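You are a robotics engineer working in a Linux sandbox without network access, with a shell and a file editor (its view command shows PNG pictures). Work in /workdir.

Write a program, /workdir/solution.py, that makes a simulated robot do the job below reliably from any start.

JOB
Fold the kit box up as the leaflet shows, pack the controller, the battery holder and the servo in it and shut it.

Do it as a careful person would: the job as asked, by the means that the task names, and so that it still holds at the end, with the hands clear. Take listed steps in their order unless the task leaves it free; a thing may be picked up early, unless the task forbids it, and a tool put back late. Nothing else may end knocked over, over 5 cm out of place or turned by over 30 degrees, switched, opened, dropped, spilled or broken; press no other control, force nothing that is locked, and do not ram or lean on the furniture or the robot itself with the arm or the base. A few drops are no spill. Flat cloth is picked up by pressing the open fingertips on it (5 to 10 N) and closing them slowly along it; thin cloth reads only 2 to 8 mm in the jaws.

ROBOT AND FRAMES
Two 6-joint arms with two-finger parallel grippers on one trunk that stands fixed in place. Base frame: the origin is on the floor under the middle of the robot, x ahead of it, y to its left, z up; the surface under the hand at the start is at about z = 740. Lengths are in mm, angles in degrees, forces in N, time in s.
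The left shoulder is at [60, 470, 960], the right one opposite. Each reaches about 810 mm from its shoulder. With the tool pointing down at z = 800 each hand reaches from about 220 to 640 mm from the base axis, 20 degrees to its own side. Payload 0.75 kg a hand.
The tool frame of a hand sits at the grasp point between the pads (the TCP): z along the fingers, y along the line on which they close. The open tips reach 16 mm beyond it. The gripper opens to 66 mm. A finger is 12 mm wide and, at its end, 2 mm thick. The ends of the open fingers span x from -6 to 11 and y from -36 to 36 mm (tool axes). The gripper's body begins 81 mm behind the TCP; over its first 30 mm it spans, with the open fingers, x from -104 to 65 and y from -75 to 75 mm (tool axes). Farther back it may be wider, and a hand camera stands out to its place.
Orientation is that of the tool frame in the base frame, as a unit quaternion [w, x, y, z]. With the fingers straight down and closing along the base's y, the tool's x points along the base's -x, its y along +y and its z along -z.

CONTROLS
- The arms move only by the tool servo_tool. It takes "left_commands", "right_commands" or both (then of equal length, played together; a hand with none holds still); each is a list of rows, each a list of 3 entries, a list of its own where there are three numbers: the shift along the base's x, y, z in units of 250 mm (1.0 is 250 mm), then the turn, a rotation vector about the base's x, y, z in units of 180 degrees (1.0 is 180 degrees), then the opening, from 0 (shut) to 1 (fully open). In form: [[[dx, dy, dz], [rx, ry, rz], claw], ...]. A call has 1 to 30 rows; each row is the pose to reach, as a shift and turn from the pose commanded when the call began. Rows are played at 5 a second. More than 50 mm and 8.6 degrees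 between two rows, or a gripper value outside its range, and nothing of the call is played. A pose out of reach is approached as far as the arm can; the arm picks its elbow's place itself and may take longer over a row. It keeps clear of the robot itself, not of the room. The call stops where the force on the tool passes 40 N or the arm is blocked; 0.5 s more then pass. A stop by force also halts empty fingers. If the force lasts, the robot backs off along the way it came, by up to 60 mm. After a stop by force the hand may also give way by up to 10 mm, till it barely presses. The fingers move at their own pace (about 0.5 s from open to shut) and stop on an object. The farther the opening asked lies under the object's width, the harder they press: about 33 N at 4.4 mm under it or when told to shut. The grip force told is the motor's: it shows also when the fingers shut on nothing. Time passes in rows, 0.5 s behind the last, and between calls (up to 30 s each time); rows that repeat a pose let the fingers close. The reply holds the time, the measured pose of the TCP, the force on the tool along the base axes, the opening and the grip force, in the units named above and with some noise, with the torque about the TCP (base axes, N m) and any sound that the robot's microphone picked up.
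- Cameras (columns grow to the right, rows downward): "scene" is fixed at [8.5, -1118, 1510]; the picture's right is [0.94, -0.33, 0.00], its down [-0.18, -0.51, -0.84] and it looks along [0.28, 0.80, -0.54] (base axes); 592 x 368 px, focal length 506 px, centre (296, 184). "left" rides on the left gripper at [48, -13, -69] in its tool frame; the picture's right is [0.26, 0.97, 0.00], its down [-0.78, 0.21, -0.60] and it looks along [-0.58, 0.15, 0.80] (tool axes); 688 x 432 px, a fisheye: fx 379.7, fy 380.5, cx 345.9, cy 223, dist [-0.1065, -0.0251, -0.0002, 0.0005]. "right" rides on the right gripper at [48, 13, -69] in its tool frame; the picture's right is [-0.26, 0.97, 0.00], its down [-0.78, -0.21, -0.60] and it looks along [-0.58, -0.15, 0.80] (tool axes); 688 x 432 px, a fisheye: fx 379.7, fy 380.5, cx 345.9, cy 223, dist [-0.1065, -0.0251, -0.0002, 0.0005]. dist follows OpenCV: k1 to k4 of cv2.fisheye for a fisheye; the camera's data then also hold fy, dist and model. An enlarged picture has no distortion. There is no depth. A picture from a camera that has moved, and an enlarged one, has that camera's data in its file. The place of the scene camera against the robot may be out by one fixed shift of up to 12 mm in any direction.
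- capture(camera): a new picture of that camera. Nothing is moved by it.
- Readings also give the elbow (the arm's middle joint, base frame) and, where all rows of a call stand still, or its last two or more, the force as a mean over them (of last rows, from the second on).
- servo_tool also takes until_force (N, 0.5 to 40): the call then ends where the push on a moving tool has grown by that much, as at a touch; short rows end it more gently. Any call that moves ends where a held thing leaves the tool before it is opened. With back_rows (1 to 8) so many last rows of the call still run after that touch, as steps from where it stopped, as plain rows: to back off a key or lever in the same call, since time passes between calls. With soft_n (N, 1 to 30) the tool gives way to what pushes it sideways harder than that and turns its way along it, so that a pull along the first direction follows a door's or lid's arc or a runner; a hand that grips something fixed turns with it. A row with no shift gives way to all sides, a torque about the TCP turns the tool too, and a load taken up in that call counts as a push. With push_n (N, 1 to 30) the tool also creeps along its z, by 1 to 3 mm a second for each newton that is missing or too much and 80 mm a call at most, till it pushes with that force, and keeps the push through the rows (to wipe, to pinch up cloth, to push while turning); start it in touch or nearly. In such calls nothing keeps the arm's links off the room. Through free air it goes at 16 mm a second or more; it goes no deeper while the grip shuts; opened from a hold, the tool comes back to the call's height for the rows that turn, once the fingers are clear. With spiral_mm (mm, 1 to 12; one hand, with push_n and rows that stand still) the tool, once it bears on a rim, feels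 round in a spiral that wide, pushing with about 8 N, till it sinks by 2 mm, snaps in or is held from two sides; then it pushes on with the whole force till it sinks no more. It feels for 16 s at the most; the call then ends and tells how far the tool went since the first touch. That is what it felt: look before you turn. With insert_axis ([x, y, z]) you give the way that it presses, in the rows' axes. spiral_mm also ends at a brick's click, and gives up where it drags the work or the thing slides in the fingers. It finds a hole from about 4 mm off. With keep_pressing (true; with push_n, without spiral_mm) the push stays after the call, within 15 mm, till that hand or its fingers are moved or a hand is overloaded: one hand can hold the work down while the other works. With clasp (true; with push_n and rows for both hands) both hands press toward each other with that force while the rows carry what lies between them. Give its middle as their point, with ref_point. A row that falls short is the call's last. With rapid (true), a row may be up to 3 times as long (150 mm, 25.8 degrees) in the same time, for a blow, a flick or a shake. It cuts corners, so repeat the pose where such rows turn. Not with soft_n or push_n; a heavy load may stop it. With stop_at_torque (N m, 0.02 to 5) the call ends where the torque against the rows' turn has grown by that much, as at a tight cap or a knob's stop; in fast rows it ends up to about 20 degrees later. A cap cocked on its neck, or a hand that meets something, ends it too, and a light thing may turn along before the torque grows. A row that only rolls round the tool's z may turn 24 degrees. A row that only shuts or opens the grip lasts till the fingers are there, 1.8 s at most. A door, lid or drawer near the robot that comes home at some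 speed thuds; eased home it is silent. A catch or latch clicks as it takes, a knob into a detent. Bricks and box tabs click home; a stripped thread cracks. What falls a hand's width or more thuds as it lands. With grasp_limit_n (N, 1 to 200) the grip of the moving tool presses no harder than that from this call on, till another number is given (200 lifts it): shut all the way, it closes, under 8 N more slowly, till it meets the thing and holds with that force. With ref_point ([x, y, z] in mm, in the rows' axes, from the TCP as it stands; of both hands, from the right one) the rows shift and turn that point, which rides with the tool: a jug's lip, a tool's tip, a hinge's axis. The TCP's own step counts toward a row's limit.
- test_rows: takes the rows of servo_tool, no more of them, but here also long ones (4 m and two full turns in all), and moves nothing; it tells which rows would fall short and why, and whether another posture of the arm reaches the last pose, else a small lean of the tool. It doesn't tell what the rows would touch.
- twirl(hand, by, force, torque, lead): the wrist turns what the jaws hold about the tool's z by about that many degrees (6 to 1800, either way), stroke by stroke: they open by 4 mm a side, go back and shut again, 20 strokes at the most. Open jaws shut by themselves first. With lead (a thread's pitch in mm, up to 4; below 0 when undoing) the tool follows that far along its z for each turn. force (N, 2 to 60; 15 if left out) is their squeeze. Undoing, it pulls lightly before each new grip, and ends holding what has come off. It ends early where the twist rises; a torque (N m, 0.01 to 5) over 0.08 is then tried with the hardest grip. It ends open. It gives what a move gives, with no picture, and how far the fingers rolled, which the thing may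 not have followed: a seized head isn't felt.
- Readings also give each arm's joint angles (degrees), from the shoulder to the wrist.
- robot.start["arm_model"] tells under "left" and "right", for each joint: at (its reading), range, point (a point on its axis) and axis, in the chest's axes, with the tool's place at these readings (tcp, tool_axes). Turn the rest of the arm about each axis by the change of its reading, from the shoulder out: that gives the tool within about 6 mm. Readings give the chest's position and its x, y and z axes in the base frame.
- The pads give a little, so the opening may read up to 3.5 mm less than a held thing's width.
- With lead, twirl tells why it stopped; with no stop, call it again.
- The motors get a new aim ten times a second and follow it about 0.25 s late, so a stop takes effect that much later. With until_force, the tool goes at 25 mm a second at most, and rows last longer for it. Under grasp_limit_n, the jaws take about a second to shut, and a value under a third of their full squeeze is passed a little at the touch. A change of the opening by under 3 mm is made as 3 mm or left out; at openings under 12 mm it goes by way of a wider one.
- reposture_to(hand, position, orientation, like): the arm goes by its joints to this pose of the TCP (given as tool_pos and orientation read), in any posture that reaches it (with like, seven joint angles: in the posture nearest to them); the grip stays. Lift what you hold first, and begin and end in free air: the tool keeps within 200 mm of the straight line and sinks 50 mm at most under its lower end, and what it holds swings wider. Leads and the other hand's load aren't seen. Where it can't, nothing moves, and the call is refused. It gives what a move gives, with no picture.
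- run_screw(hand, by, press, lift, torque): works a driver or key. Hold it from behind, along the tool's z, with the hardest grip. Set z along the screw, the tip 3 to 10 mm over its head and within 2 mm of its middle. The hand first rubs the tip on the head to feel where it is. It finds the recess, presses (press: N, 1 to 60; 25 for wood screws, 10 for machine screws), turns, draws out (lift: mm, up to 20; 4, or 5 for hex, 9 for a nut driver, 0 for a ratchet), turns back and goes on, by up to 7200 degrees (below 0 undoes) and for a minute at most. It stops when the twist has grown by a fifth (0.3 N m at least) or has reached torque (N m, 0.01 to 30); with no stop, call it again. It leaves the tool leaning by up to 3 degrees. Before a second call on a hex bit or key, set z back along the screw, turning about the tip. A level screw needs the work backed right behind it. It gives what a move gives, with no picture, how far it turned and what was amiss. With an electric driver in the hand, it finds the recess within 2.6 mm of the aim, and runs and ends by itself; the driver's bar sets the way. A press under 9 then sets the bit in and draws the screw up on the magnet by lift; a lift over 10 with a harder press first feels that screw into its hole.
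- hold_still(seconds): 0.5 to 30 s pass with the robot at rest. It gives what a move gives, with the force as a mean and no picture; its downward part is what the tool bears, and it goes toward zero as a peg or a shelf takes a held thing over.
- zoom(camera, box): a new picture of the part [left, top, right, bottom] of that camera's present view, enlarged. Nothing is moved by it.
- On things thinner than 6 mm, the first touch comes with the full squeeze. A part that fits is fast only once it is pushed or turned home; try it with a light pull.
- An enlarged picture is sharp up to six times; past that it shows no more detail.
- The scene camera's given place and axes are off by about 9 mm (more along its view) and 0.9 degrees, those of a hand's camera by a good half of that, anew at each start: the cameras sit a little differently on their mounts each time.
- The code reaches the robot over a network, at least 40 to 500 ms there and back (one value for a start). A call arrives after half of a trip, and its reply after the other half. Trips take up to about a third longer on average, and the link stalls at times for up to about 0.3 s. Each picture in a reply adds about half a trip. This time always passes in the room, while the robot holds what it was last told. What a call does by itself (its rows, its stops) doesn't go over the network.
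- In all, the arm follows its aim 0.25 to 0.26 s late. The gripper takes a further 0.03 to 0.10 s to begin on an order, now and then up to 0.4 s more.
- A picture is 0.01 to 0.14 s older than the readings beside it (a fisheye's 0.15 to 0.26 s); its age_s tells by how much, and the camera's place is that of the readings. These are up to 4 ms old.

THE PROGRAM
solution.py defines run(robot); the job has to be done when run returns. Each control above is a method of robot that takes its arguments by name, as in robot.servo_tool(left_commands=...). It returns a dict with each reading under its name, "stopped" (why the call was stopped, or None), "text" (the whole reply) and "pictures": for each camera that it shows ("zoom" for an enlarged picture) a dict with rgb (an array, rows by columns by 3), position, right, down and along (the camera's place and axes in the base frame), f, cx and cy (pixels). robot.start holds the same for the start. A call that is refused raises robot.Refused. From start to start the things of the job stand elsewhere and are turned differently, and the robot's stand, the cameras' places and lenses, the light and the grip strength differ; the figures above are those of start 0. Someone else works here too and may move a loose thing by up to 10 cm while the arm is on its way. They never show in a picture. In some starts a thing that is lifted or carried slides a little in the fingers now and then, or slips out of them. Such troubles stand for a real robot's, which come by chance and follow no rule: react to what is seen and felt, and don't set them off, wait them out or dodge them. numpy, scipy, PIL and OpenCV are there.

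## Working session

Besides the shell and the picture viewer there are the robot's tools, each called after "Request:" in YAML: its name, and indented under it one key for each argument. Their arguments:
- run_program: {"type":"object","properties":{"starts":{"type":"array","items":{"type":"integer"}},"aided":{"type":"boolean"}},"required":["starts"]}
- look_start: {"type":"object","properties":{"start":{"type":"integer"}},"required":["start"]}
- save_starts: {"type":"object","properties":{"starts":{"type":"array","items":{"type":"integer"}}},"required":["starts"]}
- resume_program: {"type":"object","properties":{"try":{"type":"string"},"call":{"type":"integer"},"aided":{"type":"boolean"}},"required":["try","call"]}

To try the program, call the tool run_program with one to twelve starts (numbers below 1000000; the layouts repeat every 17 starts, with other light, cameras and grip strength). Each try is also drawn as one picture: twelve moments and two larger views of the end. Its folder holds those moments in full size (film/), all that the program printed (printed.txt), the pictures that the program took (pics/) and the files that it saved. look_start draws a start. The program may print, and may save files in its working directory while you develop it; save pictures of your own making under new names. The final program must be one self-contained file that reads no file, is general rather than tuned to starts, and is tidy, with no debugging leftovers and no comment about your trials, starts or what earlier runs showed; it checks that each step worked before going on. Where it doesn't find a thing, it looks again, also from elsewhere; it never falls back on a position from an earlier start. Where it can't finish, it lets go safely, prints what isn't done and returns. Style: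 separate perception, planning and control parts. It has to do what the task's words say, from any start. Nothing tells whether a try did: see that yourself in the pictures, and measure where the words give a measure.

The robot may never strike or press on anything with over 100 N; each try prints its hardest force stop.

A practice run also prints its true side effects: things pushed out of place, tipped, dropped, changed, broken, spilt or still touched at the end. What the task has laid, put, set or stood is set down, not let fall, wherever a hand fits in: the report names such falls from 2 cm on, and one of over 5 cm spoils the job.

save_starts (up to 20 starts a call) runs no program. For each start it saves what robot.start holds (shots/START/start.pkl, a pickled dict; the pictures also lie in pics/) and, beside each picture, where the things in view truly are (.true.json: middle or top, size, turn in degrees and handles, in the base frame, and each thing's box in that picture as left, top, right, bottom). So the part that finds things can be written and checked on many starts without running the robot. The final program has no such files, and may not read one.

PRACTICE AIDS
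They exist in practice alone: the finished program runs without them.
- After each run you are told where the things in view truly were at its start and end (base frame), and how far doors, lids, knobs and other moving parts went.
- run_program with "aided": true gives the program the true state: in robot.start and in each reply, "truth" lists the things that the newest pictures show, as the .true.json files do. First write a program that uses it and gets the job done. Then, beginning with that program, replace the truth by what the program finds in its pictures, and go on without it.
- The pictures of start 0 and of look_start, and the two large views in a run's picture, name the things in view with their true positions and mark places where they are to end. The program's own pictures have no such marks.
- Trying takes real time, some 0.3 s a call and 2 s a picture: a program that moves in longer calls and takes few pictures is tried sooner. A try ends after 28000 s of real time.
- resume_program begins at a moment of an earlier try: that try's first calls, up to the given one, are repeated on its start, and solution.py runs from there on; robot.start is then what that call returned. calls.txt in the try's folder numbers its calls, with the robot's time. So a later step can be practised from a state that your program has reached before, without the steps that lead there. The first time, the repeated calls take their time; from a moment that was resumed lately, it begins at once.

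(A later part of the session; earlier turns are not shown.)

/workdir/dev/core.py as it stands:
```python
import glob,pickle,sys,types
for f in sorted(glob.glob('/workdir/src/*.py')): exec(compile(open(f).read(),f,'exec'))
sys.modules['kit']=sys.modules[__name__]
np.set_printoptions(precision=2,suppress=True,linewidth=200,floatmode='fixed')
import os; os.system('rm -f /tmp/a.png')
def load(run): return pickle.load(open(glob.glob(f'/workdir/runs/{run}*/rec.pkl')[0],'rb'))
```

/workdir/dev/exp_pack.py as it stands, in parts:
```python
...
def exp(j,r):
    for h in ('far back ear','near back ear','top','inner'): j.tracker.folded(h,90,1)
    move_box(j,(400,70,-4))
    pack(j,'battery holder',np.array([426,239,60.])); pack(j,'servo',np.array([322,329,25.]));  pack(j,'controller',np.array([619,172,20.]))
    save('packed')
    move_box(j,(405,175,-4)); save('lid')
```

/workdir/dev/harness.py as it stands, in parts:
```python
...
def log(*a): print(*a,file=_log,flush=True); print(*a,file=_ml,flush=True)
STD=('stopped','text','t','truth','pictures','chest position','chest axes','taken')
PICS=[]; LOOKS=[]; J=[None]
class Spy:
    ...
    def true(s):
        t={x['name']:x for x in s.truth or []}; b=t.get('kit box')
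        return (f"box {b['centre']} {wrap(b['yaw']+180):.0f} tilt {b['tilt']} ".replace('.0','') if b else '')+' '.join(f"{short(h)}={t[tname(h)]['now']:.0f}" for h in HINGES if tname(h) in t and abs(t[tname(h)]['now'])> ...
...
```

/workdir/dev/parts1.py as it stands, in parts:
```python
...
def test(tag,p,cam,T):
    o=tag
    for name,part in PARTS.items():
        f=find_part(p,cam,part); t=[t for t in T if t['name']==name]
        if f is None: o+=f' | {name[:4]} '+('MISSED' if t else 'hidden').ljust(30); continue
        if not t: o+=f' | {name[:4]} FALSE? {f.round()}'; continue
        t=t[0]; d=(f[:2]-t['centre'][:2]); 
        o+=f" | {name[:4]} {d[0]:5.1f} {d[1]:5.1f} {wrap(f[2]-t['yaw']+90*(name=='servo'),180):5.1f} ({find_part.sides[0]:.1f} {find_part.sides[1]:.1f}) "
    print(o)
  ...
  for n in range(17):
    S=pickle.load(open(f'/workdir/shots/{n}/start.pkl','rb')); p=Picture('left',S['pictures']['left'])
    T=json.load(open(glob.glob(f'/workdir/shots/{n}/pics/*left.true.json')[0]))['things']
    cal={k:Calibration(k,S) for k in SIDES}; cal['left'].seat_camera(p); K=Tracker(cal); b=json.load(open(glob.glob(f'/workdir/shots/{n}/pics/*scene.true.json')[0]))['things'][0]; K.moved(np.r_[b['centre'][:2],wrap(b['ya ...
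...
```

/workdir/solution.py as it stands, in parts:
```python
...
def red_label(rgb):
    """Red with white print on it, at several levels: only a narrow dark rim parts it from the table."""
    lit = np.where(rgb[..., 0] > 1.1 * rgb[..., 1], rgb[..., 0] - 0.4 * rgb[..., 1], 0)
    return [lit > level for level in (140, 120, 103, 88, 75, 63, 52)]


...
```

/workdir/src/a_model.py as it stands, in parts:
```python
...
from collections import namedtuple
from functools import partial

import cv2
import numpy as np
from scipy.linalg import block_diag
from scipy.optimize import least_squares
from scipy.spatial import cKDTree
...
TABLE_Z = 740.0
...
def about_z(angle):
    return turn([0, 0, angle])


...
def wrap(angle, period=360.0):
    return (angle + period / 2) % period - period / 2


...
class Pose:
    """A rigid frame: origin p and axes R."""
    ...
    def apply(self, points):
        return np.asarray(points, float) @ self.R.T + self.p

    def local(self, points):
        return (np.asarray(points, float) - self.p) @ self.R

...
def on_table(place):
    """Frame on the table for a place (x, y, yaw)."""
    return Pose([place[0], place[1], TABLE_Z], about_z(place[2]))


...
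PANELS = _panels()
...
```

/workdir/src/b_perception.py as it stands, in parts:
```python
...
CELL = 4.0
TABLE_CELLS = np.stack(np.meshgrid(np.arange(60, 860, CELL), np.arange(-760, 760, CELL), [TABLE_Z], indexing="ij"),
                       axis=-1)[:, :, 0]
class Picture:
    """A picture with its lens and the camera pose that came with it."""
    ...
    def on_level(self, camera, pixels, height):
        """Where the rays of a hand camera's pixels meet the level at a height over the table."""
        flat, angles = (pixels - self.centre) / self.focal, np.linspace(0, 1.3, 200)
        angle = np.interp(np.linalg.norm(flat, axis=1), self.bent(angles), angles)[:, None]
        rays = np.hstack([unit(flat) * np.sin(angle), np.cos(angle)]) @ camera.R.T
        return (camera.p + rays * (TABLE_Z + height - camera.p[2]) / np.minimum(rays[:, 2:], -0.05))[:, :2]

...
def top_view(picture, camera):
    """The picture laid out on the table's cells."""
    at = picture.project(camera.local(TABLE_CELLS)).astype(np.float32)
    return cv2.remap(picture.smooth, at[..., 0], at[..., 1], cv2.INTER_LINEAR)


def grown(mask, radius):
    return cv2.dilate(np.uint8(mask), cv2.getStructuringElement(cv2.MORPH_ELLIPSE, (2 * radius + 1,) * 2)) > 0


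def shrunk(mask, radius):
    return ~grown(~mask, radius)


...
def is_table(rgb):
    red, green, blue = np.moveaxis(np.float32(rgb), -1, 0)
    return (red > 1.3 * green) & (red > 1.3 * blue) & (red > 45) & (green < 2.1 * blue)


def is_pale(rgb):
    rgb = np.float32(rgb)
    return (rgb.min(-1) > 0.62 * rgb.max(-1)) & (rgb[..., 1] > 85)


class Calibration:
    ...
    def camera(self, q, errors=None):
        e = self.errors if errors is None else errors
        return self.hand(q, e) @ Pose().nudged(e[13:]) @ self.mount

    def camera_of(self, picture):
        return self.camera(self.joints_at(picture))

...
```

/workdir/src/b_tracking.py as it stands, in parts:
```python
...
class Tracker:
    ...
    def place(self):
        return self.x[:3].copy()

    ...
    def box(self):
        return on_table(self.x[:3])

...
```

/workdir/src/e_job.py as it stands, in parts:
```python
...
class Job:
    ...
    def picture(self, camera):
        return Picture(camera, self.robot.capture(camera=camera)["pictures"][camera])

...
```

View /tmp/a.png

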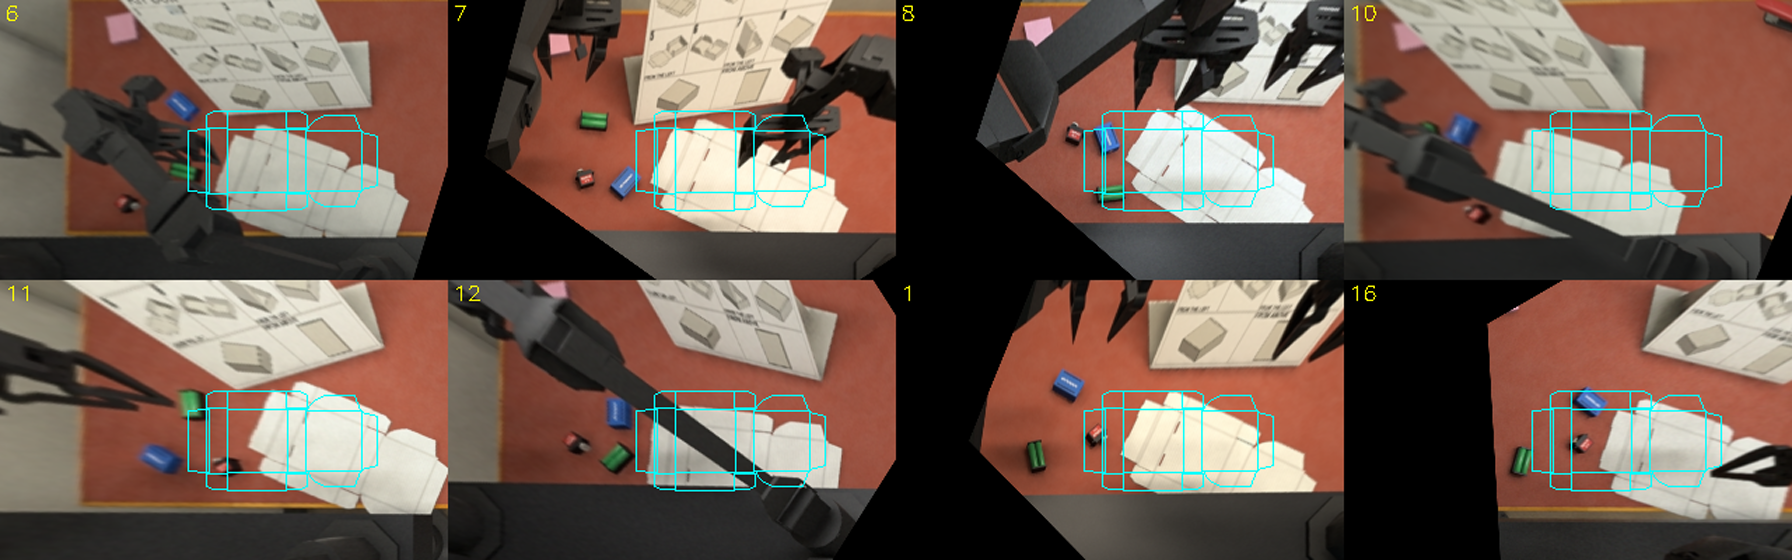

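```bash
cd /workdir && for r in 037 038 040 041 042; do echo "=== $r"; sed -n '/^STATE=/,$p' runs/${r}_*/solution.py | tail -n +2; done; echo; cut -c1-170 runs/038*/moves.txt | tail -32; cut -c1-170 runs/041*/moves.txt | tail -40;  cut -c1-170 runs/042*/moves.txt | tail
```

```text
=== 037
def exp(j,r):
    p=j.best_path('left',partial(tip_tray,j.tracker.angles['near side'],45),leaning((90,-90),(0,),(25,15)))
    j.go(left=p[0]); j.do(left=p); log(r.true())
    under,up=raise_front(0,0)
    j.go(110,left=under[0]); j.do(left=under)
    hold = press((0, -30, CARD), attitude(-80, 0, -30),12)
    j.go(40,right=lifted(hold[0],10)); j.do(right=hold); j.jostled(); j.tracker.folded('back',10,6)
    j.do(left=up); j.tracker.folded('front',35,20)
    for h in ('top','inner'): j.tracker.folded(h,0,2)
    j.go(0,left=roll_in(41,0,0,0)[0]._replace(opening=66)); j.look('left'); save('raised')
    A=j.tracker.angles
    p=roll_in(A['front'],0,0,-10)
    j.do(left=p[:7]); r.cam('left')
    j.do(left=p[7:10]); r.cam('left')
    j.do(left=p[10:13]); r.cam('left')
    j.do(left=p[13:17]); r.cam('left')
    j.do(left=p[17:]); r.cam('left'); r.snap('in',(0,80,35),260)
=== 038
def exp(j,r):
    p=j.best_path('left',partial(tip_tray,j.tracker.angles['near side'],42),leaning((90,-90),(0,),(25,15)))
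    j.go(left=p[0]); j.do(left=p[:-9],squeeze=5); log(r.true()); j.do(left=p[-9:],squeeze=5); log(r.true())
    under,up=raise_front(0,0)
    j.go(110,left=under[0]); j.do(left=under)
    hold = press((0, -30, CARD), attitude(-80, 0, -30),12)
    j.go(40,right=lifted(hold[0],10)); j.do(right=hold); j.jostled(); j.tracker.folded('back',10,6)
    j.do(left=up); j.tracker.folded('front',35,20)
    for h in ('top','inner'): j.tracker.folded(h,0,2)
    j.go(0,left=roll_in(41,0,0,0)[0]._replace(opening=66)); j.look('left'); save('raised')
    A=j.tracker.angles
    p=roll_in(A['front'],0,0,-10)
    j.do(left=p[:7]); r.cam('left')
    j.do(left=p[7:10]); r.cam('left')
    j.do(left=p[10:13]); r.cam('left')
    j.do(left=p[13:17]); r.cam('left')
    j.do(left=p[17:]); r.cam('left'); r.snap('in',(0,80,35),260)
=== 040
def exp(j,r):
    R=attitude(0,-10,0)
    def at(inner,z,outer=HALF_DEPTH+1.5): return tip((0,inner,z),R,outer-inner,SLOW,-ALONG_V)
    j.do(left=[at(58,10),at(64,7),at(64,7)]); log(r.true(),j.arms['left'].width, r.lastr['left_finger_force'])
    for v,z in ((78,7),(82,7),(86,12),(90,18)):
        j.do(left=[tip((0,v,z),R,0,SLOW)]*3); log(v,r.true(),j.arms['left'].width, r.lastr['left_finger_force']); log(r.lastr['text'][-300:])
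    r.snap('in',(0,80,35),260)
    j.do(left=[at(55,13,100)]*3); r.cam('left'); r.snap('in',(0,80,35),260); save('clicked')
=== 041
def exp(j,r):
    R=attitude(0,-10,0)
    def at(inner,z,outer=HALF_DEPTH+1.5): return tip((0,inner,z),R,outer-inner,SLOW,-ALONG_V)
    def st(l): log(l,r.true(),j.arms['left'].width, r.lastr['left_finger_force'])
    j.do(left=[at(58,12),at(64,11),at(72,11)]+[tip((0,83,11),R,0,SLOW)]*3); st('shut')
    for sq,z in ((12,11),(7,11),(5,11),(5,4),(3,4)):
        j.do(left=[tip((0,83,z),R,0,SLOW,push=(0,0,-8*(z<8)))]*3,squeeze=sq); st(sq)
    r.snap('in',(0,80,35),260)
    j.do(left=[tip((0,83,8),R,40,SLOW)]*3); r.cam('left'); r.snap('in',(0,80,35),260); save('clicked')
=== 042
def exp(j,r):
    R=attitude(0,-10,0)
    def at(inner,z,outer=HALF_DEPTH+1.5): return tip((0,inner,z),R,outer-inner,SLOW,-ALONG_V)
    def st(l): log(l,r.true(),j.arms['left'].width, r.lastr['left_finger_force'])
    shut=tip((0,83,12),R,0,SLOW)
    j.do(left=[at(58,12),at(64,12),at(72,12)]+[shut]*3); st('shut')
    j.do(right=[tip((0,-30,40),attitude(-80,0,-30),0)])
    j.do(left=[shut]*3+[tip((0,83,7),R,0,CREEP,push=(0,0,-7))]*3+[lifted(shut,-3)],squeeze=5); st('down')
    j.do(left=[tip((0,83,10),R,30,SLOW)]*2+[tip((0,83,75),R,30)],squeeze=5); st('open')
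    for h,a in (('front',90),('top',82),('inner',98),('far side',90),('near side',90),('far front ear',90),('near front ear',90)): j.tracker.folded(h,a,1)
    j.jostled()
    j.go(left=tip((0,60,90),attitude(90,0,15),66),right=tip((-20,-160,90),attitude(-80,0,0),66)); j.look('left','right')
    p=press((0,83,54),attitude(0,-10,0),14)
    j.go(0,left=p[0]); j.do(left=p); st('press'); j.do(left=[lifted(p[0],30)]); st('after')
    T=on_table((0,0,0))
    save('tray')
    for pt,a in (((590,175,90),(-28,25,-12)),((410,240,90),(-30,0,0)),((300,330,90),(-30,0,0)),((330,340,60),(-110,0,0))):
        j.go(0,T,left=tip(pt,attitude(*a),66)); r.cam('left')

  61 t162 l~ [-91  53  71] e [ 0.8 -2.4 -0.5] F [ 11 -13  -7] w30.1 0N
  62 t169 l  [-92  -6 122] e [ 0.1 -1.3  0.4] F [-12  19  -4] w2.8 6N
box [402, -81, 794] -5 tilt 37 back=36 fs=79 fbe=91 ns=90 nfe=85 nbe=90
  63 t173 l  [-92  45 101] e [-0.5  0.  -3.7] F [-2  3 -8] w29.9 0N
box [403, -64, 753] -5 tilt 8 back=8 fs=79 fbe=91 ns=91 nfe=84 nbe=90
  64 t176 l~ [  1 181  84] e [ 1.4 -0.5 -0.3] F [ 2 -3  6] w65.5 0N
  65 t178 l  [  0 156  26] e [0.1 1.1 0.7] F [-12   7   5] w65.5 0N
  66 t180 r~ [ -1 -30  25] e [-0.6 -0.  -0.6] F [-10 -10   6] w0.0 25N
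  67 t182 r  [  0 -29   6] e [-0.3  0.9  0.4] F [-12 -13  22] w0.0 25N
  68 t186 l  [  2 115  91] e [ 2.  -0.3 -2.1] F [ 15 -11  -6] w65.6 0N
  69 t188 l~ [  1 199  78] e [ 1.1 -0.8  0. ] F [13 -8 -6] w65.5 0N
[70] look l ok 96 0.67 [401.4 -59.3  -4.1] T404,-63,-5 front=37/38 back=7/8 ffe=75?/86 fbe=75?/91
STATE raised call 70 t 187.9
  71 t193 l  [  2 106  81] e [ 1.6  2.1 -0.6] F [-11  13   1] w44.8 0N
[72] cam : box [404, -63, 741] -5 tilt 0 front=90 top=4 inner=3 back=8 fs=79 ffe=90 fbe=91 ns=89 nfe=90 nbe=90
  73 t196 l  [ 1 90 68] e [ 0.9  3.7 -4.7] F [-10  14   6] w52.8 0N
[74] cam : box [404, -63, 741] -5 tilt 0 front=91 top=34 inner=13 back=8 fs=79 ffe=95 fbe=91 ns=88 nfe=93 nbe=90
  75 t197 l  [ 1 86 50] e [ 0.6  4.7 -3. ] F [-8 14  7] w64.9 1N
[76] cam : box [404, -63, 741] -5 tilt 0 front=91 top=61 inner=25 back=8 fs=84 ffe=98 fbe=91 ns=88 nfe=103 nbe=90
  77 t199 l  [ 2 74 35] e [1.8 2.2 4.5] F [-14  20  11] w33.0 3N
[78] cam : box [404, -63, 741] -5 tilt 0 front=88 top=98 inner=26 back=8 fs=90 ffe=90 fbe=91 ns=90 nfe=90 nbe=90
  !! 79 stopped in row 3 (left hand): the held thing left the tool; the commanded pose is now the measured one []
  80 t202 l  [ 3 80 31] e [ 3.2 -3.2 11.7] F [-13  17  12] w16.4 29N
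[81] cam : box [405, -63, 741] -5 tilt 0 front=90 top=98 inner=60 back=8 fs=90 ffe=90 fbe=91 ns=90 nfe=90 nbe=90
[82] snap in: box [405, -63, 741] -5 tilt 0 front=90 top=98 inner=60 back=8 fs=90 ffe=90 fbe=91 ns=90 nfe=90 nbe=90
  84 t210 l  [-1 81 12] e [-1.  -2.   0.2] F [ 13 -19  -5] w8.2 28N
shut box [404, -66, 742] -5 tilt 0 front=90 top=71 inner=109 back=9 fs=90 fbe=91 ns=90 nbe=90 8.2 28.5
  85 t212 l  [ 0 82 12] e [-0.4 -1.   0. ] F [ 5 -8 -4] w8.6 14N
12 box [405, -66, 742] -5 tilt 0 front=90 top=71 inner=109 back=9 fs=90 fbe=91 ns=90 nbe=90 8.6 13.9
  86 t213 l  [ 0 82 12] e [-0.5 -0.7 -0.1] F [ 13 -18  -4] w8.9 8N
7 box [405, -65, 741] -5 tilt 0 front=90 top=71 inner=109 back=9 fs=90 fbe=91 ns=90 nbe=90 8.9 7.5
  87 t214 l  [ 0 83 12] e [-0.4 -0.4  0.2] F [ 12 -16  -4] w8.9 7N
5 box [405, -65, 741] -5 tilt 0 front=90 top=71 inner=109 back=9 fs=90 fbe=91 ns=90 nbe=90 8.9 7.1
  !! 88  ['heard: click, click']
  88 t216 l  [-2 85  2] e [-2.   1.8 -2.5] F [-9 10 18] w9.1 6N
5 box [405, -63, 741] -5 tilt 0 front=90 top=81 inner=100 back=8 lid=-2 fs=90 fbe=90 ns=90 nbe=90 9.1 6.3
  89 t217 l  [-2 85  2] e [-1.8  1.8 -2.5] F [  5 -10  19] w9.1 4N
3 box [405, -63, 741] -5 tilt 0 front=90 top=81 inner=100 back=8 lid=-2 fs=90 fbe=90 ns=90 nbe=90 9.1 3.5
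[90] snap in: box [405, -63, 741] -5 tilt 0 front=90 top=81 inner=100 back=8 lid=-2 fs=90 fbe=90 ns=90 nbe=90
  !! 91 stopped in row 2 (left hand): the force on the tool passed its limit at 40 N (the readings are from after the  []
  91 t218 l  [ 1 89  3] e [0. 0. 0.] F [ 7 -8  0] w28.8 0N
do:1070 _p:1253 play:848 carry_on:863 Stopped('stopped in row 2 (left hand): the force on the tool passed its limit at 40 N (the readings are from after the stop); the co
[89] look l ok 60 0.98 [401.7 -57.9  -4.2] T403,-61,-5 fbe=75?/90
[90] look r ok 96 0.98 [400.3 -56.9  -4.1] T403,-61,-5 fbe=75?/90
  91 t222 l~ [ 0 82 66] e [-0.  -0.8  1. ] F [ 13 -17  -3] w25.9 0N
  92 t224 l  [-2 82 54] e [-1.9 -0.7 -1.3] F [ 11 -14  23] w0.0 25N
press box [403, -61, 741] -5 tilt 0 front=90 top=90 inner=89 back=9 lid=-2 fs=90 fbe=90 ns=90 nbe=90 0.0 25.3
  93 t225 l  [-2 83 92] e [-1.5  0.1 -2.9] F [-4  3 -8] w0.0 25N
after box [403, -60, 741] -4 tilt 0 front=89 top=91 inner=88 back=8 lid=-2 fs=90 fbe=90 ns=90 nbe=90 0.0 24.8
STATE tray call 93 t 224.8
  93 t225 l~ [-2 83 92] e [-1.5  0.1 -2.9] F [-4  3 -8] w0.0 25N
go:1073 _p:1253 play:840 Failed('the left arm cannot reach')
```

```bash
cd /workdir && sed -n '/^STATE=/,$p' runs/039_*/solution.py | tail -n +2; cut -c1-170 runs/039*/moves.txt; head -8 runs/042*/moves.txt | cut -c1-170; for r in 034 036; do echo == $r; cut -c1-150 runs/$r*/moves.txt | head -70; done
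```

```text
def exp(j,r):
    A=j.tracker.angles
    p=roll_in(A['front'],0,0,-10)
    j.do(left=p[:-3]); log(r.true())
    R=attitude(0,-10,0)
    def at(inner,z,outer=HALF_DEPTH+1.5): return tip((0,inner,z),R,outer-inner,SLOW,-ALONG_V)
    j.do(left=[at(62,20),at(62,15),at(62,15)]); r.cam('left'); save('rolled')
    for v in (66,70,74,78,82):
        j.do(left=[at(v,13)]*2); log(v,r.true(),j.arms['left'].width, r.lastr['left_finger_force'])
    r.snap('in',(0,80,35),260)
    j.do(left=[at(55,13,100)]*3); r.cam('left'); r.snap('in',(0,80,35),260); save('clicked')
  !! 72 stopped in row 17 (left hand): the held thing left the tool; the commanded pose is now the measured one []
  72 t198 l  [ 1 75 31] e [1.3 0.8 5.4] F [ 6 -8  4] w28.1 6N
box [404, -63, 741] -5 tilt 0 front=90 top=98 inner=36 back=8 fs=90 ffe=91 fbe=91 ns=90 nfe=91 nbe=90
  !! 73 stopped in row 6 (left hand): the held thing left the tool; the commanded pose is now the measured one []
  73 t200 l  [ 3 75 21] e [2.9 0.4 5.1] F [  7 -11   2] w27.0 2N
[74] cam : box [404, -63, 741] -5 tilt 0 front=90 top=98 inner=51 back=8 fs=90 ffe=90 fbe=91 ns=90 nfe=90 nbe=90
STATE rolled call 74 t 199.8
  !! 75 stopped in row 2 (left hand): the held thing left the tool; the commanded pose is now the measured one []
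  75 t202 l  [ 4 78 21] e [3.8 1.1 6.9] F [  7 -11   2] w20.4 25N
66 box [405, -63, 741] -5 tilt 0 front=90 top=96 inner=62 back=8 fs=90 ffe=90 fbe=91 ns=90 nfe=90 nbe=90 20.4 25.3
  76 t203 l  [ 4 78 21] e [ 3.8 -0.6  6.9] F [ 13 -17   0] w20.5 13N
70 box [405, -63, 741] -5 tilt 0 front=89 top=97 inner=63 back=8 fs=90 ffe=90 fbe=91 ns=90 nfe=90 nbe=90 20.5 13.2
  77 t204 l  [ 4 79 21] e [ 3.6 -2.1  7.1] F [ 15 -20   0] w19.0 27N
74 box [405, -64, 741] -5 tilt 0 front=89 top=92 inner=69 back=8 fs=90 ffe=90 fbe=91 ns=90 nfe=90 nbe=90 19.0 27.3
  78 t205 l  [ 4 79 21] e [ 3.6 -3.8  7.1] F [ 15 -21  -1] w18.6 26N
78 box [405, -64, 741] -5 tilt 0 front=89 top=90 inner=72 back=8 fs=90 ffe=90 fbe=91 ns=90 nfe=90 nbe=90 18.6 26.0
  79 t206 l  [ 3 80 21] e [ 3.5 -5.2  7.1] F [ 13 -18  -3] w18.1 24N
82 box [405, -63, 741] -5 tilt 0 front=89 top=88 inner=75 back=8 fs=90 ffe=90 fbe=91 ns=90 nfe=90 nbe=90 18.1 24.5
[80] snap in: box [405, -63, 741] -5 tilt 0 front=89 top=88 inner=75 back=8 fs=90 ffe=90 fbe=91 ns=90 nfe=90 nbe=90
  81 t208 l  [-1 75 12] e [-0.9 -2.8 -1.4] F [-11  13   4] w45.2 1N
[82] cam : box [405, -63, 741] -5 tilt 0 front=88 top=85 inner=60 back=8 lid=-2 fs=90 ffe=90 fbe=91 ns=90 nfe=90 nbe=90
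[83] snap in: box [405, -63, 741] -5 tilt 0 front=88 top=85 inner=60 back=8 lid=-2 fs=90 ffe=90 fbe=91 ns=90 nfe=90 nbe=90
STATE clicked call 83 t 207.7
  84 t210 l  [-1 82 12] e [-0.8 -1.2 -0.7] F [ 15 -21  -5] w8.2 30N
shut box [404, -66, 742] -5 tilt 0 front=90 top=71 inner=109 back=9 lid=-2 fs=90 fbe=91 ns=90 nbe=90 8.2 29.6
  85 t211 r  [ -2 -31  37] e [-2.1 -0.9 -5.3] F [-2 -2 -8] w0.0 25N
  !! 86  ['heard: click, click']
  86 t214 l  [-4 86  3] e [-3.9  2.9 -7. ] F [-2  1 -7] w9.2 5N
down box [403, -62, 741] -5 tilt 0 front=90 top=82 inner=98 back=9 lid=-2 fs=90 fbe=90 ns=90 nbe=90 9.2 5.4
  87 t216 l  [-1 84 69] e [-1.   1.1 -6.7] F [-2  3 -8] w30.1 0N
open box [403, -61, 741] -5 tilt 0 front=90 top=82 inner=97 back=9 lid=-2 fs=90 fbe=90 ns=90 nbe=90 30.1 0.0
== 034
  21 t44 l~ [-3 74 11] e [-3.5  4.5 -3.8] F [-12  11   6] w0.0 24N
  22 t48 r~ [-115  -50   40] e [ 0.8 -0.5 -1.2] F [2 3 6] w65.9 0N
  23 t49 l  [ 1 72  4] e [ 1.3  2.2 -1.2] F [-13  14  20] w0.0 24N
[24] look r ok 74 0.80 [399.8 -57.6  -3.9] T403,-62,-4 
  25 t53 r  [-24 -48  30] e [-4.3  1.9  6.3] F [-20 -19  22] w66.0 1N
box [404, -62, 741] -4 tilt 0 fs=16 ns=156 nfe=-61 nbe=-61
  27 t64 r  [-69 -49  71] e [-0.1  1.2 -1.8] F [ -1  -2 -10] w65.9 0N
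[28] look r ok 97 0.90 [400.  -57.4  -3.8] T404,-62,-4 ns=92/92 nfe=-12?/-32 nbe=-12?/-32
STATE near_side call 28 t 64.1
  29 t67 l~ [ 4 69 19] e [ 3.9 -0.9  3.7] F [ 2 -2  4] w0.0 24N
  30 t69 r~ [116 -50  44] e [ 0.  -0.4  1.3] F [-19 -10   3] w65.9 0N
  31 t71 l  [ 1 71  4] e [ 1.4  0.8 -1.2] F [-8  9 21] w0.0 24N
[32] look r ok 93 0.80 [400.7 -58.   -3.7] T404,-62,-4 nfe=-12?/-32 nbe=-12?
  33 t75 r  [ 30 -51  33] e [ 9.9 -0.9  7.5] F [12  1 17] w66.0 1N
box [403, -63, 741] -5 tilt 0 fs=149 ffe=-38 fbe=-38 ns=92 nfe=-32 nbe=-32
  35 t86 r  [ 69 -50  73] e [ 0.3  0.4 -1.5] F [-4 -1 -8] w65.9 0N
[36] look r ok 126 0.83 [399.6 -60.2  -4. ] T403,-63,-5 fs=87/88 ffe=-12?/-17 fbe=-12?/-17 nfe=-30/-32 nbe=-12?/-32
STATE far_side call 36 t 85.9
  37 t89 l~ [  0 115  12] e [ 0.1 -0.4 -3.1] F [ 4 -6  3] w0.0 24N
  38 t90 l  [ -1 115   3] e [-1.2  0.4 -1.2] F [-7  8 18] w0.0 24N
  39 t94 r~ [-101 -127   59] e [ 0.5  1.2 -0.6] F [3 3 7] w31.9 0N
  40 t99 r  [-56 -37   9] e [ 0.8  0.1 -0.7] F [-10 -17   4] w32.2 0N
box [403, -63, 741] -5 tilt 0 fs=88 ffe=-17 fbe=-17 ns=88 nfe=-32 nbe=142
  41 t101 r  [-45 -87  69] e [ 1.4  0.4 -2.7] F [ -2  -2 -10] w65.9 0N
[42] look r ok 108 0.90 [398.2 -59.9  -4.4] T403,-63,-5 ffe=-12?/-17 fbe=-12?/-17 ns=85/85 nbe=74/74
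  43 t104 r~ [  99 -130   54] e [-2.4 -1.9 -3.8] F [-9 -6  4] w31.8 0N
  44 t110 r  [ 58 -38  15] e [ 1.3 -0.2  1.4] F [-14 -15   3] w31.9 0N
box [403, -63, 742] -5 tilt 0 fs=84 ffe=-17 fbe=135 ns=85 nfe=-32 nbe=74
  45 t112 r  [ 48 -87  76] e [1.5 0.  0.3] F [-1 -2 -9] w65.8 0N
[46] look r ok 133 0.95 [400.8 -61.2  -4.1] T403,-64,-5 fs=81/80 ffe=-16/-17 fbe=69/69
STATE back_ears call 46 t 112.5
  47 t116 r~ [   2 -115   15] e [1.5 0.2 0.9] F [-4 -3  5] w0.0 26N
  47 t116 l~ [-59 140  71] e [0.8 0.  0.7] F [-10  14   1] w0.0 23N
  48 t117 r  [   1 -116    4] e [ 0.8 -0.5  0.2] F [ 3  1 20] w0.0 25N
  49 t121 l~ [-116  120   59] e [-1.  -2.7  0.8] F [-1  0  5] w31.6 0N
  50 t126 l  [-55  39  17] e [1.5 0.9 0.6] F [-13  17   3] w31.7 0N
box [403, -64, 741] -5 tilt 0 fbe=69 ns=85 nfe=137 nbe=74
  51 t128 l  [-49  92  76] e [-2.1 -1.2 -2.7] F [-1  2 -7] w65.6 0N
[52] look l ok 156 0.83 [402.1 -59.1  -4.1] T403,-64,-5 ns=85/85 nfe=70/71
  53 t131 l~ [103 126  56] e [-1.5 -0.6 -0.6] F [0 0 5] w31.6 0N
  54 t136 l  [56 39 21] e [-1.  -0.7  1.1] F [-19  18   4] w31.6 0N
box [403, -63, 741] -5 tilt 0 fs=82 ffe=136 fbe=69 nfe=71 nbe=74
  55 t139 l  [46 89 80] e [-0.9 -1.2 -2. ] F [-2  2 -9] w65.6 0N
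[56] look l ok 128 0.88 [402.8 -60.   -4.2] T403,-63,-5 fs=77/76 ffe=69/70
STATE front_ears call 56 t 139.2
== 036
  37 t88 l~ [  0 115  12] e [ 0.2 -0.4 -3. ] F [ 4 -5  2] w0.0 24N
  38 t90 l  [ -1 115   4] e [-0.6 -0.  -1. ] F [-10  11  17] w0.0 24N
  39 t92 r~ [-107 -119   60] e [-0.1  1.9  1.1] F [4 1 6] w45.8 0N
  40 t97 r  [-66 -22  21] e [ 1.5  0.1 -0.3] F [-10 -13   6] w45.8 1N
box [403, -63, 741] -5 tilt 0 fs=88 ffe=-17 fbe=-17 ns=89 nfe=-32 nbe=154
  42 t105 r  [-44 -73  78] e [ 2.7  0.5 -2. ] F [-2 -1 -9] w66.0 0N
[43] look r ok 189 0.93 [399.  -59.4  -4.3] T403,-63,-5 ffe=-12?/-17 fbe=-16/-17 ns=90/89 nbe=90/91
  44 t109 r~ [ 107 -122   59] e [ 0.7 -0.9  0.2] F [2 2 6] w45.8 0N
  45 t114 r  [ 70 -24  23] e [ 1.9 -1.3  0.9] F [-13 -14   2] w45.8 0N
box [403, -63, 742] -5 tilt 0 fs=84 ffe=-17 fbe=156 ns=89 nfe=-32 nbe=91
  47 t122 r  [ 48 -71  79] e [ 1.9  2.4 -0.8] F [-3 -2 -8] w65.8 0N
[48] look r ok 94 0.80 [400.5 -61.1  -4.3] T403,-63,-5 fs=82/83 ffe=-16/-17 fbe=75?/92
STATE back_ears call 48 t 122.2
  49 t125 r~ [   1 -116   14] e [ 1.1 -0.6  0.6] F [2 4 7] w0.0 25N
  49 t125 l~ [-58 139  72] e [ 1.6 -1.   1.9] F [-11  14   1] w0.0 23N
  50 t127 r  [   0 -117    4] e [ 0.4 -1.7  0.2] F [ 6  5 20] w0.0 25N
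  51 t129 l~ [-109  119   58] e [-1.8 -1.4  0.3] F [ 4 -4  4] w45.7 0N
  52 t134 l  [-61  26  27] e [ 2.3 -1.3  1.7] F [-7  9  5] w45.8 0N
box [403, -63, 741] -5 tilt 0 fs=83 fbe=92 ns=89 nfe=151 nbe=91
  54 t142 l  [-48  74  81] e [-1.5 -1.7 -2.3] F [-2  1 -7] w65.6 0N
[55] look l ok 198 0.85 [400.1 -59.6  -4.6] T403,-63,-5 fbe=75?/92 ns=90/89 nfe=89/89
  56 t146 l~ [105 121  57] e [-2.1  0.1 -0.8] F [-4  2  5] w46.1 0N
  57 t151 l  [63 27 26] e [-0.7  0.1  0.4] F [-18  18   4] w46.2 0N
box [403, -63, 741] -5 tilt 0 fs=84 ffe=147 fbe=92 nfe=89 nbe=91
  59 t159 l  [46 74 80] e [-0.7 -1.3 -3.2] F [-3  3 -8] w66.0 0N
[60] look l ok 101 0.75 [403.  -60.   -4.7] T403,-63,-5 fs=82/79 ffe=75?/86 fbe=75?/92
STATE front_ears call 60 t 159.2
```

```bash
cd /workdir && cat > src/b_things.py <<'E'


# ----------------------------------------------------------------------------------------
# Perception: the three parts, each found by a coloured mark, and the room on the table
# ----------------------------------------------------------------------------------------

def blue_case(rgb):
    return [(rgb[..., 2] > 1.25 * rgb[..., 0]) & (rgb[..., 2] > rgb[..., 0] + 18)]


def green_cells(rgb):
    return [shrunk(grown(rgb[..., 1] > 1.2 * np.maximum(rgb[..., 0], rgb[..., 2]) + 8, 8), 8)]


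def red_label(rgb):
    """Red with white print on it, at several levels: only a narrow dark rim parts it from the table."""
    lit = np.where(rgb[..., 0] > 1.1 * rgb[..., 1], rgb[..., 0] - 0.4 * rgb[..., 1], 0)
    return [lit > level for level in (140, 120, 103, 88, 75, 63, 52)]


Part = namedtuple("Part", "masks levels size on_black width")
PARTS = {"battery holder": Part(green_cells, (16, 16), (69, 36), False, 40),
         "servo": Part(red_label, (20, 20), (21, 33), True, 40),
         "controller": Part(blue_case, (2, 20), (73, 49), False, 50)}


def footprint(picture, camera, contour, levels):
    """The ground plan of an upright prism between two levels, from its outline in a picture."""
    low, high = (np.float32(picture.on_level(camera, contour[:, 0], level)) for level in levels)
    return low if levels[0] == levels[1] else cv2.intersectConvexConvex(cv2.convexHull(low), cv2.convexHull(high))[1]


def black_share(picture, contour):
    """How much of the band round an outline is black."""
    inside = cv2.drawContours(np.zeros(picture.smooth.shape[:2], np.uint8), [contour], 0, 1, cv2.FILLED) > 0
    red = picture.smooth[..., 0]
    return (red[grown(inside, 3) & ~grown(inside, 1)] < 0.55 * np.median(red[inside])).mean()


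def find_part(picture, camera, part, heights=(0.0,)):
    """The part's place (x, y, yaw, height), if its whole mark shows while it lies at one of
    the heights. It is gripped across that yaw."""
    best = (1.0, None)
    for mask in part.masks(picture.smooth):
        contours, nesting = cv2.findContours(np.uint8(mask), cv2.RETR_CCOMP, cv2.CHAIN_APPROX_NONE)
        outer = [contour for k, contour in enumerate(contours) if len(contour) >= 40 and nesting[0, k, 3] < 0]
        for contour, height in product(outer, heights):
            plan = footprint(picture, camera, contour, np.add(part.levels, height))
            if plan is None:
                continue
            centre, size, yaw = cv2.minAreaRect(plan)
            tolerance = 2.0 + np.linalg.norm([*centre, TABLE_Z] - camera.p) / 100
            for sides, turned in ((size, yaw), (size[::-1], yaw + 90)):
                misfit = np.abs(np.subtract(sides, part.size)).max() / tolerance + abs(height - heights[0]) / 60
                if (misfit < best[0] and cv2.contourArea(plan) > 0.8 * np.prod(size)
                        and (not part.on_black or black_share(picture, contour) > 0.45)):
                    best = (misfit, np.array([*centre, wrap(turned, 180), height]))
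                    find_part.sides = sides
    return best[1]


class Room:
    """What the hand cameras have shown of the table: where it is bare, and where the leaflet's
    stand, which leans away from the robot, has its foot."""

    LEAN, NEAREST_FOOT, FAR = 0.68, 440.0, 2000.0

    def __init__(self):
        self.table, self.pale = np.zeros((2, *TABLE_CELLS.shape[:2]), bool)
        self.foot = np.full(TABLE_CELLS.shape[1], self.FAR)

    @staticmethod
    def cells(points):
        cells = np.rint((np.asarray(points)[..., :2] - TABLE_CELLS[0, 0, :2]) / CELL)
        return cells.clip(0, np.array(TABLE_CELLS.shape[:2]) - 1).astype(np.int32)

    def add_blank(self, box):
        """What lies under the flat blank is no part of the stand."""
        covered = np.zeros(self.table.shape, np.uint8)
        for panel in PANELS.values():
            cv2.fillPoly(covered, [self.cells(box.apply(panel.outline))[:, ::-1]], 1)
        self.table |= grown(covered, 1)

    def add(self, picture, camera):
        view, x = top_view(picture, camera), TABLE_CELLS[..., 0]
        steep = np.linalg.norm(TABLE_CELLS - camera.p, axis=-1) < 2.4 * (camera.p[2] - TABLE_Z)
        self.table |= steep & is_table(view)
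        self.pale |= steep & is_pale(view)
        stand = grown(shrunk(self.pale & ~self.table & (x > self.NEAREST_FOOT), 4), 4)
        behind_table = np.roll(shrunk(self.table, 1), 4, axis=0)
        self.foot = minimum_filter1d(median_filter(np.where(stand & behind_table, x, self.FAR).min(0), 11), 7)

    def clearance(self, points):
        """How far each point stays in front of the stand."""
        return self.foot[self.cells(points)[..., 1]] + self.LEAN * (points[..., 2] - TABLE_Z) - points[..., 0]

    def bare_spots(self, radius):
        """Points on the table with nothing but table around them."""
        return TABLE_CELLS[::4, ::4][shrunk(self.table, round(radius / CELL))[::4, ::4]]
E
python3 - <<'E'
s=open('src/a_model.py').read()
s=s.replace("from functools import partial\n","from functools import partial\nfrom itertools import product\n").replace("from scipy.optimize","from scipy.ndimage import median_filter, minimum_filter1d\nfrom scipy.optimize")
s=s.replace('''    """Frame on the table for a place (x, y, yaw)."""
    return Pose([place[0], place[1], TABLE_Z], about_z(place[2]))''','''    """Frame for a place (x, y, yaw) on the table, or (x, y, yaw, height) over it."""
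    return Pose([place[0], place[1], TABLE_Z + sum(place[3:])], about_z(place[2]))''')
open('src/a_model.py','w').write(s)
E
cd dev; python3 parts1.py; python3 parts1.py 059 060 044
```

```text
  01 | batt  13.1  -1.3  -2.8 (69.2 37.0)  | serv  22.7   0.3  -2.3 (21.4 33.4)  | cont  14.4  -8.8  -2.8 (71.3 44.2) 
  11 | batt MISSED                         | serv   7.9   7.2  -1.3 (22.4 34.1)  | cont MISSED                        
  21 | batt  -5.6   1.7   0.4 (68.5 36.4)  | serv  -7.8   0.7  -5.9 (15.9 35.3)  | cont MISSED                        
  30 | batt   0.1 -19.3  -0.5 (71.2 40.4)  | serv   1.8  -8.1  -1.6 (21.7 31.2)  | cont MISSED                        
  41 | batt   1.3   1.1   0.4 (69.8 36.9)  | serv   0.3  -9.2  -0.9 (20.5 32.6)  | cont   2.4  -1.9  -0.4 (73.5 44.8) 
  51 | batt  -3.4  -1.7   0.1 (69.6 36.5)  | serv -11.5   3.9  -0.7 (20.5 33.0)  | cont MISSED                        
  61 | batt  -0.5   2.4  -0.2 (68.5 36.7)  | serv   6.3   8.4  -1.0 (21.2 33.6)  | cont  -1.5   0.2  -0.0 (70.3 44.7) 
  71 | batt MISSED                         | serv MISSED                         | cont MISSED                        
  81 | batt   0.7  -1.7   0.1 (68.3 36.1)  | serv  -6.6  -0.2  -1.3 (21.1 32.0)  | cont   1.1  -2.4  -0.7 (68.2 47.6) 
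  91 | batt MISSED                         | serv   0.9   6.3   0.4 (21.2 32.9)  | cont MISSED                        
 101 | batt   3.3  -1.5  -0.3 (70.1 37.1)  | serv MISSED                         | cont MISSED                        
 111 | batt  -2.2   2.5   0.8 (69.8 36.4)  | serv MISSED                         | cont  -5.8   1.0   0.7 (71.9 48.8) 
 121 | batt MISSED                         | serv   6.2   8.5  -0.0 (21.1 33.2)  | cont  -0.8   0.9  -0.2 (71.1 46.3) 
 131 | batt MISSED                         | serv   6.7  -1.0  -5.0 (21.5 34.1)  | cont MISSED                        
 141 | batt  -6.2   1.0   0.2 (69.5 36.6)  | serv   1.8   2.1   1.3 (21.0 32.9)  | cont  -5.1   0.2   0.0 (68.5 43.8) 
 151 | batt  -2.8   2.1  -0.4 (73.8 37.4)  | serv  -2.5  -5.3  -0.6 (22.9 34.9)  | cont MISSED                        
 161 | batt   0.1  -1.5  -0.2 (70.5 38.3)  | serv  -6.4  -6.2   1.4 (21.6 33.6)  | cont   0.6  -0.3   0.2 (71.2 43.2) 
059 126 | batt  -4.0   9.0  -0.5 (70.6 35.8)  | serv MISSED                         | cont MISSED                        
059 128 | batt  -5.7   4.7  -0.1 (68.9 36.2)  | serv MISSED                         | cont MISSED                        
059 131 | batt MISSED                         | serv   2.0   9.0  -0.3 (19.7 33.7)  | cont MISSED                        
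059 133 | batt  -1.1   3.6   0.8 (71.0 36.5)  | serv   1.3  12.1   0.2 (19.5 35.3)  | cont MISSED                        
059 135 | batt MISSED                         | serv   1.2   5.6   0.3 (20.9 33.0)  | cont hidden                        
059 138 | batt MISSED                         | serv MISSED                         | cont MISSED                        
059 140 | batt MISSED                         | serv   5.4   4.1   1.0 (21.0 33.1)  | cont MISSED                        
059 142 | batt MISSED                         | serv MISSED                         | cont MISSED                        
060 126 | batt  -4.7   9.0  -0.4 (70.7 36.0)  | serv MISSED                         | cont MISSED                        
060 128 | batt  -5.8   5.0   0.1 (69.0 36.1)  | serv MISSED                         | cont MISSED                        
060 131 | batt MISSED                         | serv   2.0   8.3  -0.2 (20.5 34.2)  | cont MISSED                        
060 133 | batt  -1.8   3.7   0.7 (71.4 36.8)  | serv   1.1  12.7   1.1 (19.8 35.6)  | cont MISSED                        
060 135 | batt hidden                         | serv   1.4   5.9   0.7 (20.9 33.0)  | cont MISSED                        
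060 138 | batt MISSED                         | serv MISSED                         | cont MISSED                        
060 140 | batt MISSED                         | serv   5.2   4.5   0.7 (21.2 33.2)  | cont MISSED                        
060 142 | batt hidden                         | serv MISSED                         | cont MISSED                        
060 145 | batt MISSED                         | serv MISSED                         | cont MISSED                        
060 147 | batt MISSED                         | serv  11.0   6.7   1.4 (20.6 32.9)  | cont MISSED                        
044  95 | batt  -2.6   9.5   1.0 (70.8 34.0)  | serv MISSED                         | cont hidden                        
044  99 | batt  -5.6   9.6  -0.6 (70.6 36.0)  | serv MISSED                         | cont MISSED                        
044 101 | batt  -6.6   5.0  -0.1 (69.1 36.2)  | serv  -0.1   6.1   0.8 (20.5 33.5)  | cont MISSED                        
044 104 | batt MISSED                         | serv   1.0   6.8  -0.4 (21.2 33.5)  | cont MISSED                        
044 106 | batt  -1.7   3.8   0.5 (71.1 36.5)  | serv   0.1  11.8  -0.0 (19.8 35.7)  | cont MISSED                        
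044 108 | batt MISSED                         | serv   0.3   6.4   0.7 (20.9 32.9)  | cont hidden                        
044 111 | batt MISSED                         | serv MISSED                         | cont MISSED                        
044 113 | batt MISSED                         | serv   5.0   4.8   1.5 (20.8 32.9)  | cont MISSED                        
044 115 | batt MISSED                         | serv MISSED                         | cont MISSED                        
044 118 | batt MISSED                         | serv   7.6   7.0   1.2 (21.2 33.1)  | cont MISSED                        
044 120 | batt MISSED                         | serv   8.1   7.2   1.0 (20.7 33.1)  | cont MISSED                        
044 122 | batt MISSED                         | serv MISSED                         | cont  -2.0   2.5   2.3 (71.4 50.2) 
044 126 | batt MISSED                         | serv MISSED                         | cont  -4.2   1.6   0.7 (73.4 50.3) 
```

```bash
cd /workdir/dev && cat > parts2.py <<'E'
from core import *
import json,glob
ims=[]
def crop(p,cam,T,tag,only):
    for name,part in PARTS.items():
        t=[t for t in T if t['name']==name]
        if not t or (only and name[:4] not in only): continue
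        f=find_part(p,cam,part)
        if f is not None: continue
        l,tp,r,b=t[0]['box']; c=np.array([(l+r)/2,(tp+b)/2]); w=max(r-l,b-tp)*.75+6
        M=np.array([[64/w,0,64-c[0]*64/w],[0,64/w,64-c[1]*64/w]])
        im=cv2.warpAffine(p.smooth,M,(128,128)).clip(0,255).astype(np.uint8)[...,::-1].copy()
        ms=part.masks(p.smooth); m=cv2.warpAffine(np.float32(ms[len(ms)//2]),M,(128,128))>.5
        cv2.drawContours(im,cv2.findContours(np.uint8(m),cv2.RETR_LIST,cv2.CHAIN_APPROX_NONE)[0],-1,(0,255,255),1)
        cv2.putText(im,tag,(2,12),0,.45,(255,255,255),1); ims.append(im)
for run in sys.argv[1:]:
  if run=='s':
    for n in range(17):
        S=pickle.load(open(f'/workdir/shots/{n}/start.pkl','rb')); p=Picture('left',S['pictures']['left'])
        crop(p,p.told,json.load(open(glob.glob(f'/workdir/shots/{n}/pics/*left.true.json')[0]))['things'],str(n),None)
  else:
    R=load(run)
    for n,c,d,T in R['pics']:
        if c=='left': p=Picture(c,d); crop(p,R['cal'][c].camera_of(p),T,f'{run} {n}',None)
while len(ims)%11: ims.append(ims[0]*0)
cv2.imwrite('/tmp/a.png',np.vstack([np.hstack(ims[i:i+11]) for i in range(0,len(ims),11)]))
E
python3 parts2.py s 060
```

```text
Traceback (most recent call last):
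  File "/workdir/dev/parts2.py", line 24, in <module>
    if c=='left': p=Picture(c,d); crop(p,R['cal'][c].camera_of(p),T,f'{run} {n}',None)
                                  ~~~~^^^^^^^^^^^^^^^^^^^^^^^^^^^^^^^^^^^^^^^^^^^^^^^^
  File "/workdir/dev/parts2.py", line 10, in crop
    l,tp,r,b=t[0]['box']; c=np.array([(l+r)/2,(tp+b)/2]); w=max(r-l,b-tp)*.75+6
             ~~~~^^^^^^^
KeyError: 'box'
```

View /tmp/a.png

```text
The path /tmp/a.png does not exist. Please provide a valid path.
```

```bash
cd /workdir/dev && sed -i "s/if not t or (only/if not t or 'box' not in t[0] or (only/" parts2.py && python3 parts2.py s 060
```

```text
(no output)
```

View /tmp/a.png

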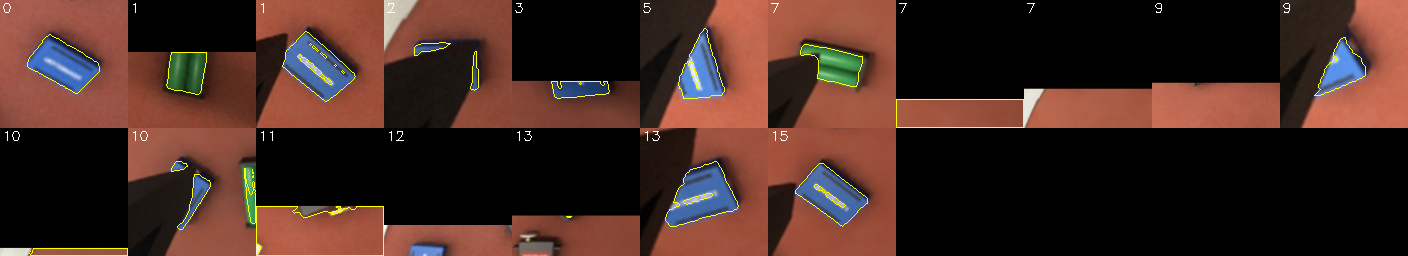

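```bash
cd /workdir && python3 - <<'E'
s=open('src/b_things.py').read()
a=s.index('Part = namedtuple'); b=s.index('class Room')
s=s[:a]+'''Part = namedtuple("Part", "masks level depth size on_black width")
PARTS = {"battery holder": Part(green_cells, 16, 3, (68.5, 36), False, 40),
         "servo": Part(red_label, 20, 0, (21, 33), True, 40),
         "controller": Part(blue_case, 20, 20, (73, 49), False, 50)}


def black_share(picture, contour):
    """How much of the band round an outline is black."""
    inside = cv2.drawContours(np.zeros(picture.smooth.shape[:2], np.uint8), [contour], 0, 1, cv2.FILLED) > 0
    red = picture.smooth[..., 0]
    return (red[grown(inside, 3) & ~grown(inside, 1)] < 0.55 * np.median(red[inside])).mean()


def fit_mark(picture, camera, part, contour, height):
    """Misfit and place of a part at a height, if the outline is its mark. A colour that runs down
    the part's sides to some depth widens the outline towards the camera."""
    outline = np.float32(picture.on_level(camera, contour[:, 0], part.level + height))
    centre, size, yaw = cv2.minAreaRect(outline)
    fits = []
    for sides, turned in ((size, yaw), (size[::-1], yaw + 90)):
        mark = on_table([*centre, turned, part.level + height])
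        eye, excess = mark.local(camera.p), np.subtract(sides, part.size)
        widened = excess.clip(0, np.abs(eye[:2]) * part.depth / (abs(eye[2]) + part.depth))
        misfit = np.abs(excess - widened).max() / (2 + np.linalg.norm(eye) / 100)
        middle = mark.apply([*(-np.sign(eye[:2]) * widened / 2), 0])
        fits.append((misfit + (cv2.contourArea(outline) < 0.8 * np.prod(size)), (*middle[:2], wrap(turned, 180), height)))
    return min(fits)


def find_part(picture, camera, part, heights=(0.0,)):
    """The part's place (x, y, yaw, height), if its whole mark shows while it lies at one of
    the heights, most likely the first. It is gripped across that yaw."""
    best, found = 1.0, None
    for mask in part.masks(picture.smooth):
        contours, nesting = cv2.findContours(np.uint8(mask), cv2.RETR_CCOMP, cv2.CHAIN_APPROX_NONE)
        outer = [contour for k, contour in enumerate(contours) if len(contour) >= 40 and nesting[0, k, 3] < 0]
        for contour, height in product(outer, heights):
            misfit, place = fit_mark(picture, camera, part, contour, height)
            misfit += abs(height - heights[0]) / 50
            if misfit < best and (not part.on_black or black_share(picture, contour) > 0.45):
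                best, found = misfit, np.array(place)
    return found


'''+s[b:]
open('src/b_things.py','w').write(s)
s=open('dev/parts1.py').read().replace(" ({find_part.sides[0]:.1f} {find_part.sides[1]:.1f}) ","").replace("ljust(30)","ljust(17)")
open('dev/parts1.py','w').write(s)
E
cd dev; python3 parts1.py | cut -c1-4,54-; python3 parts1.py 059 060 044 | cut -c1-8,57- | grep -v hidden | paste - - -
```

```text
  013 | cont  11.8  -8.7  -2.8
  113 | cont  -0.4   0.6  -0.7
  219 | cont MISSED           
  306 | cont MISSED           
  419 | cont   0.3  -1.8  -0.4
  517 | cont MISSED           
  610 | cont  -3.9   0.6  -0.0
  71  | cont MISSED           
  813 | cont  -1.4  -2.6  -0.7
  914 | cont MISSED           
 101  | cont MISSED           
 111  | cont  -6.0   0.5   0.7
 1210 | cont  -1.8   2.3  -0.2
 1310 | cont MISSED           
 1413 | cont  -8.1   1.9   0.0
 1516 | cont  -3.2   3.3   1.1
 1614 | cont  -2.3   0.5  -0.4
059 126   | cont -17.1   5.2  -2.1	059 128   | cont -15.6   5.4  -1.2	059 131 3 | cont -17.8   3.1   0.2
059 133 2 | cont -16.3   3.6   0.5	059 138   | cont MISSED           	059 140 0 | cont -16.5   2.1  -0.7
059 142   | cont -17.4   3.1  -0.1	060 126   | cont -16.6   5.2  -2.3	060 128   | cont -14.1   5.5  -1.1
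060 131 2 | cont -16.3   3.9   0.0	060 133 1 | cont -14.2   4.1  -0.3	060 135 7 | cont MISSED           
060 138   | cont MISSED           	060 140 7 | cont -14.6   3.6   0.3	060 142   | cont -15.4   3.1  -0.1
060 145   | cont MISSED           	060 147 4 | cont MISSED           	044  99   | cont -19.2   5.3  -2.5
044 101 8 | cont -14.6   6.5  -0.2	044 104 4 | cont -17.3   4.6   0.4	044 106 0 | cont -15.9   4.6   0.4
044 111   | cont MISSED           	044 113 5 | cont -15.1   3.2  -0.2	044 115   | cont -16.4   2.9  -0.2
044 118 2 | cont MISSED           	044 120 0 | cont MISSED           	044 122   | cont  -2.8   1.9   2.3
044 126   | cont  -4.1   1.0   0.7		
```

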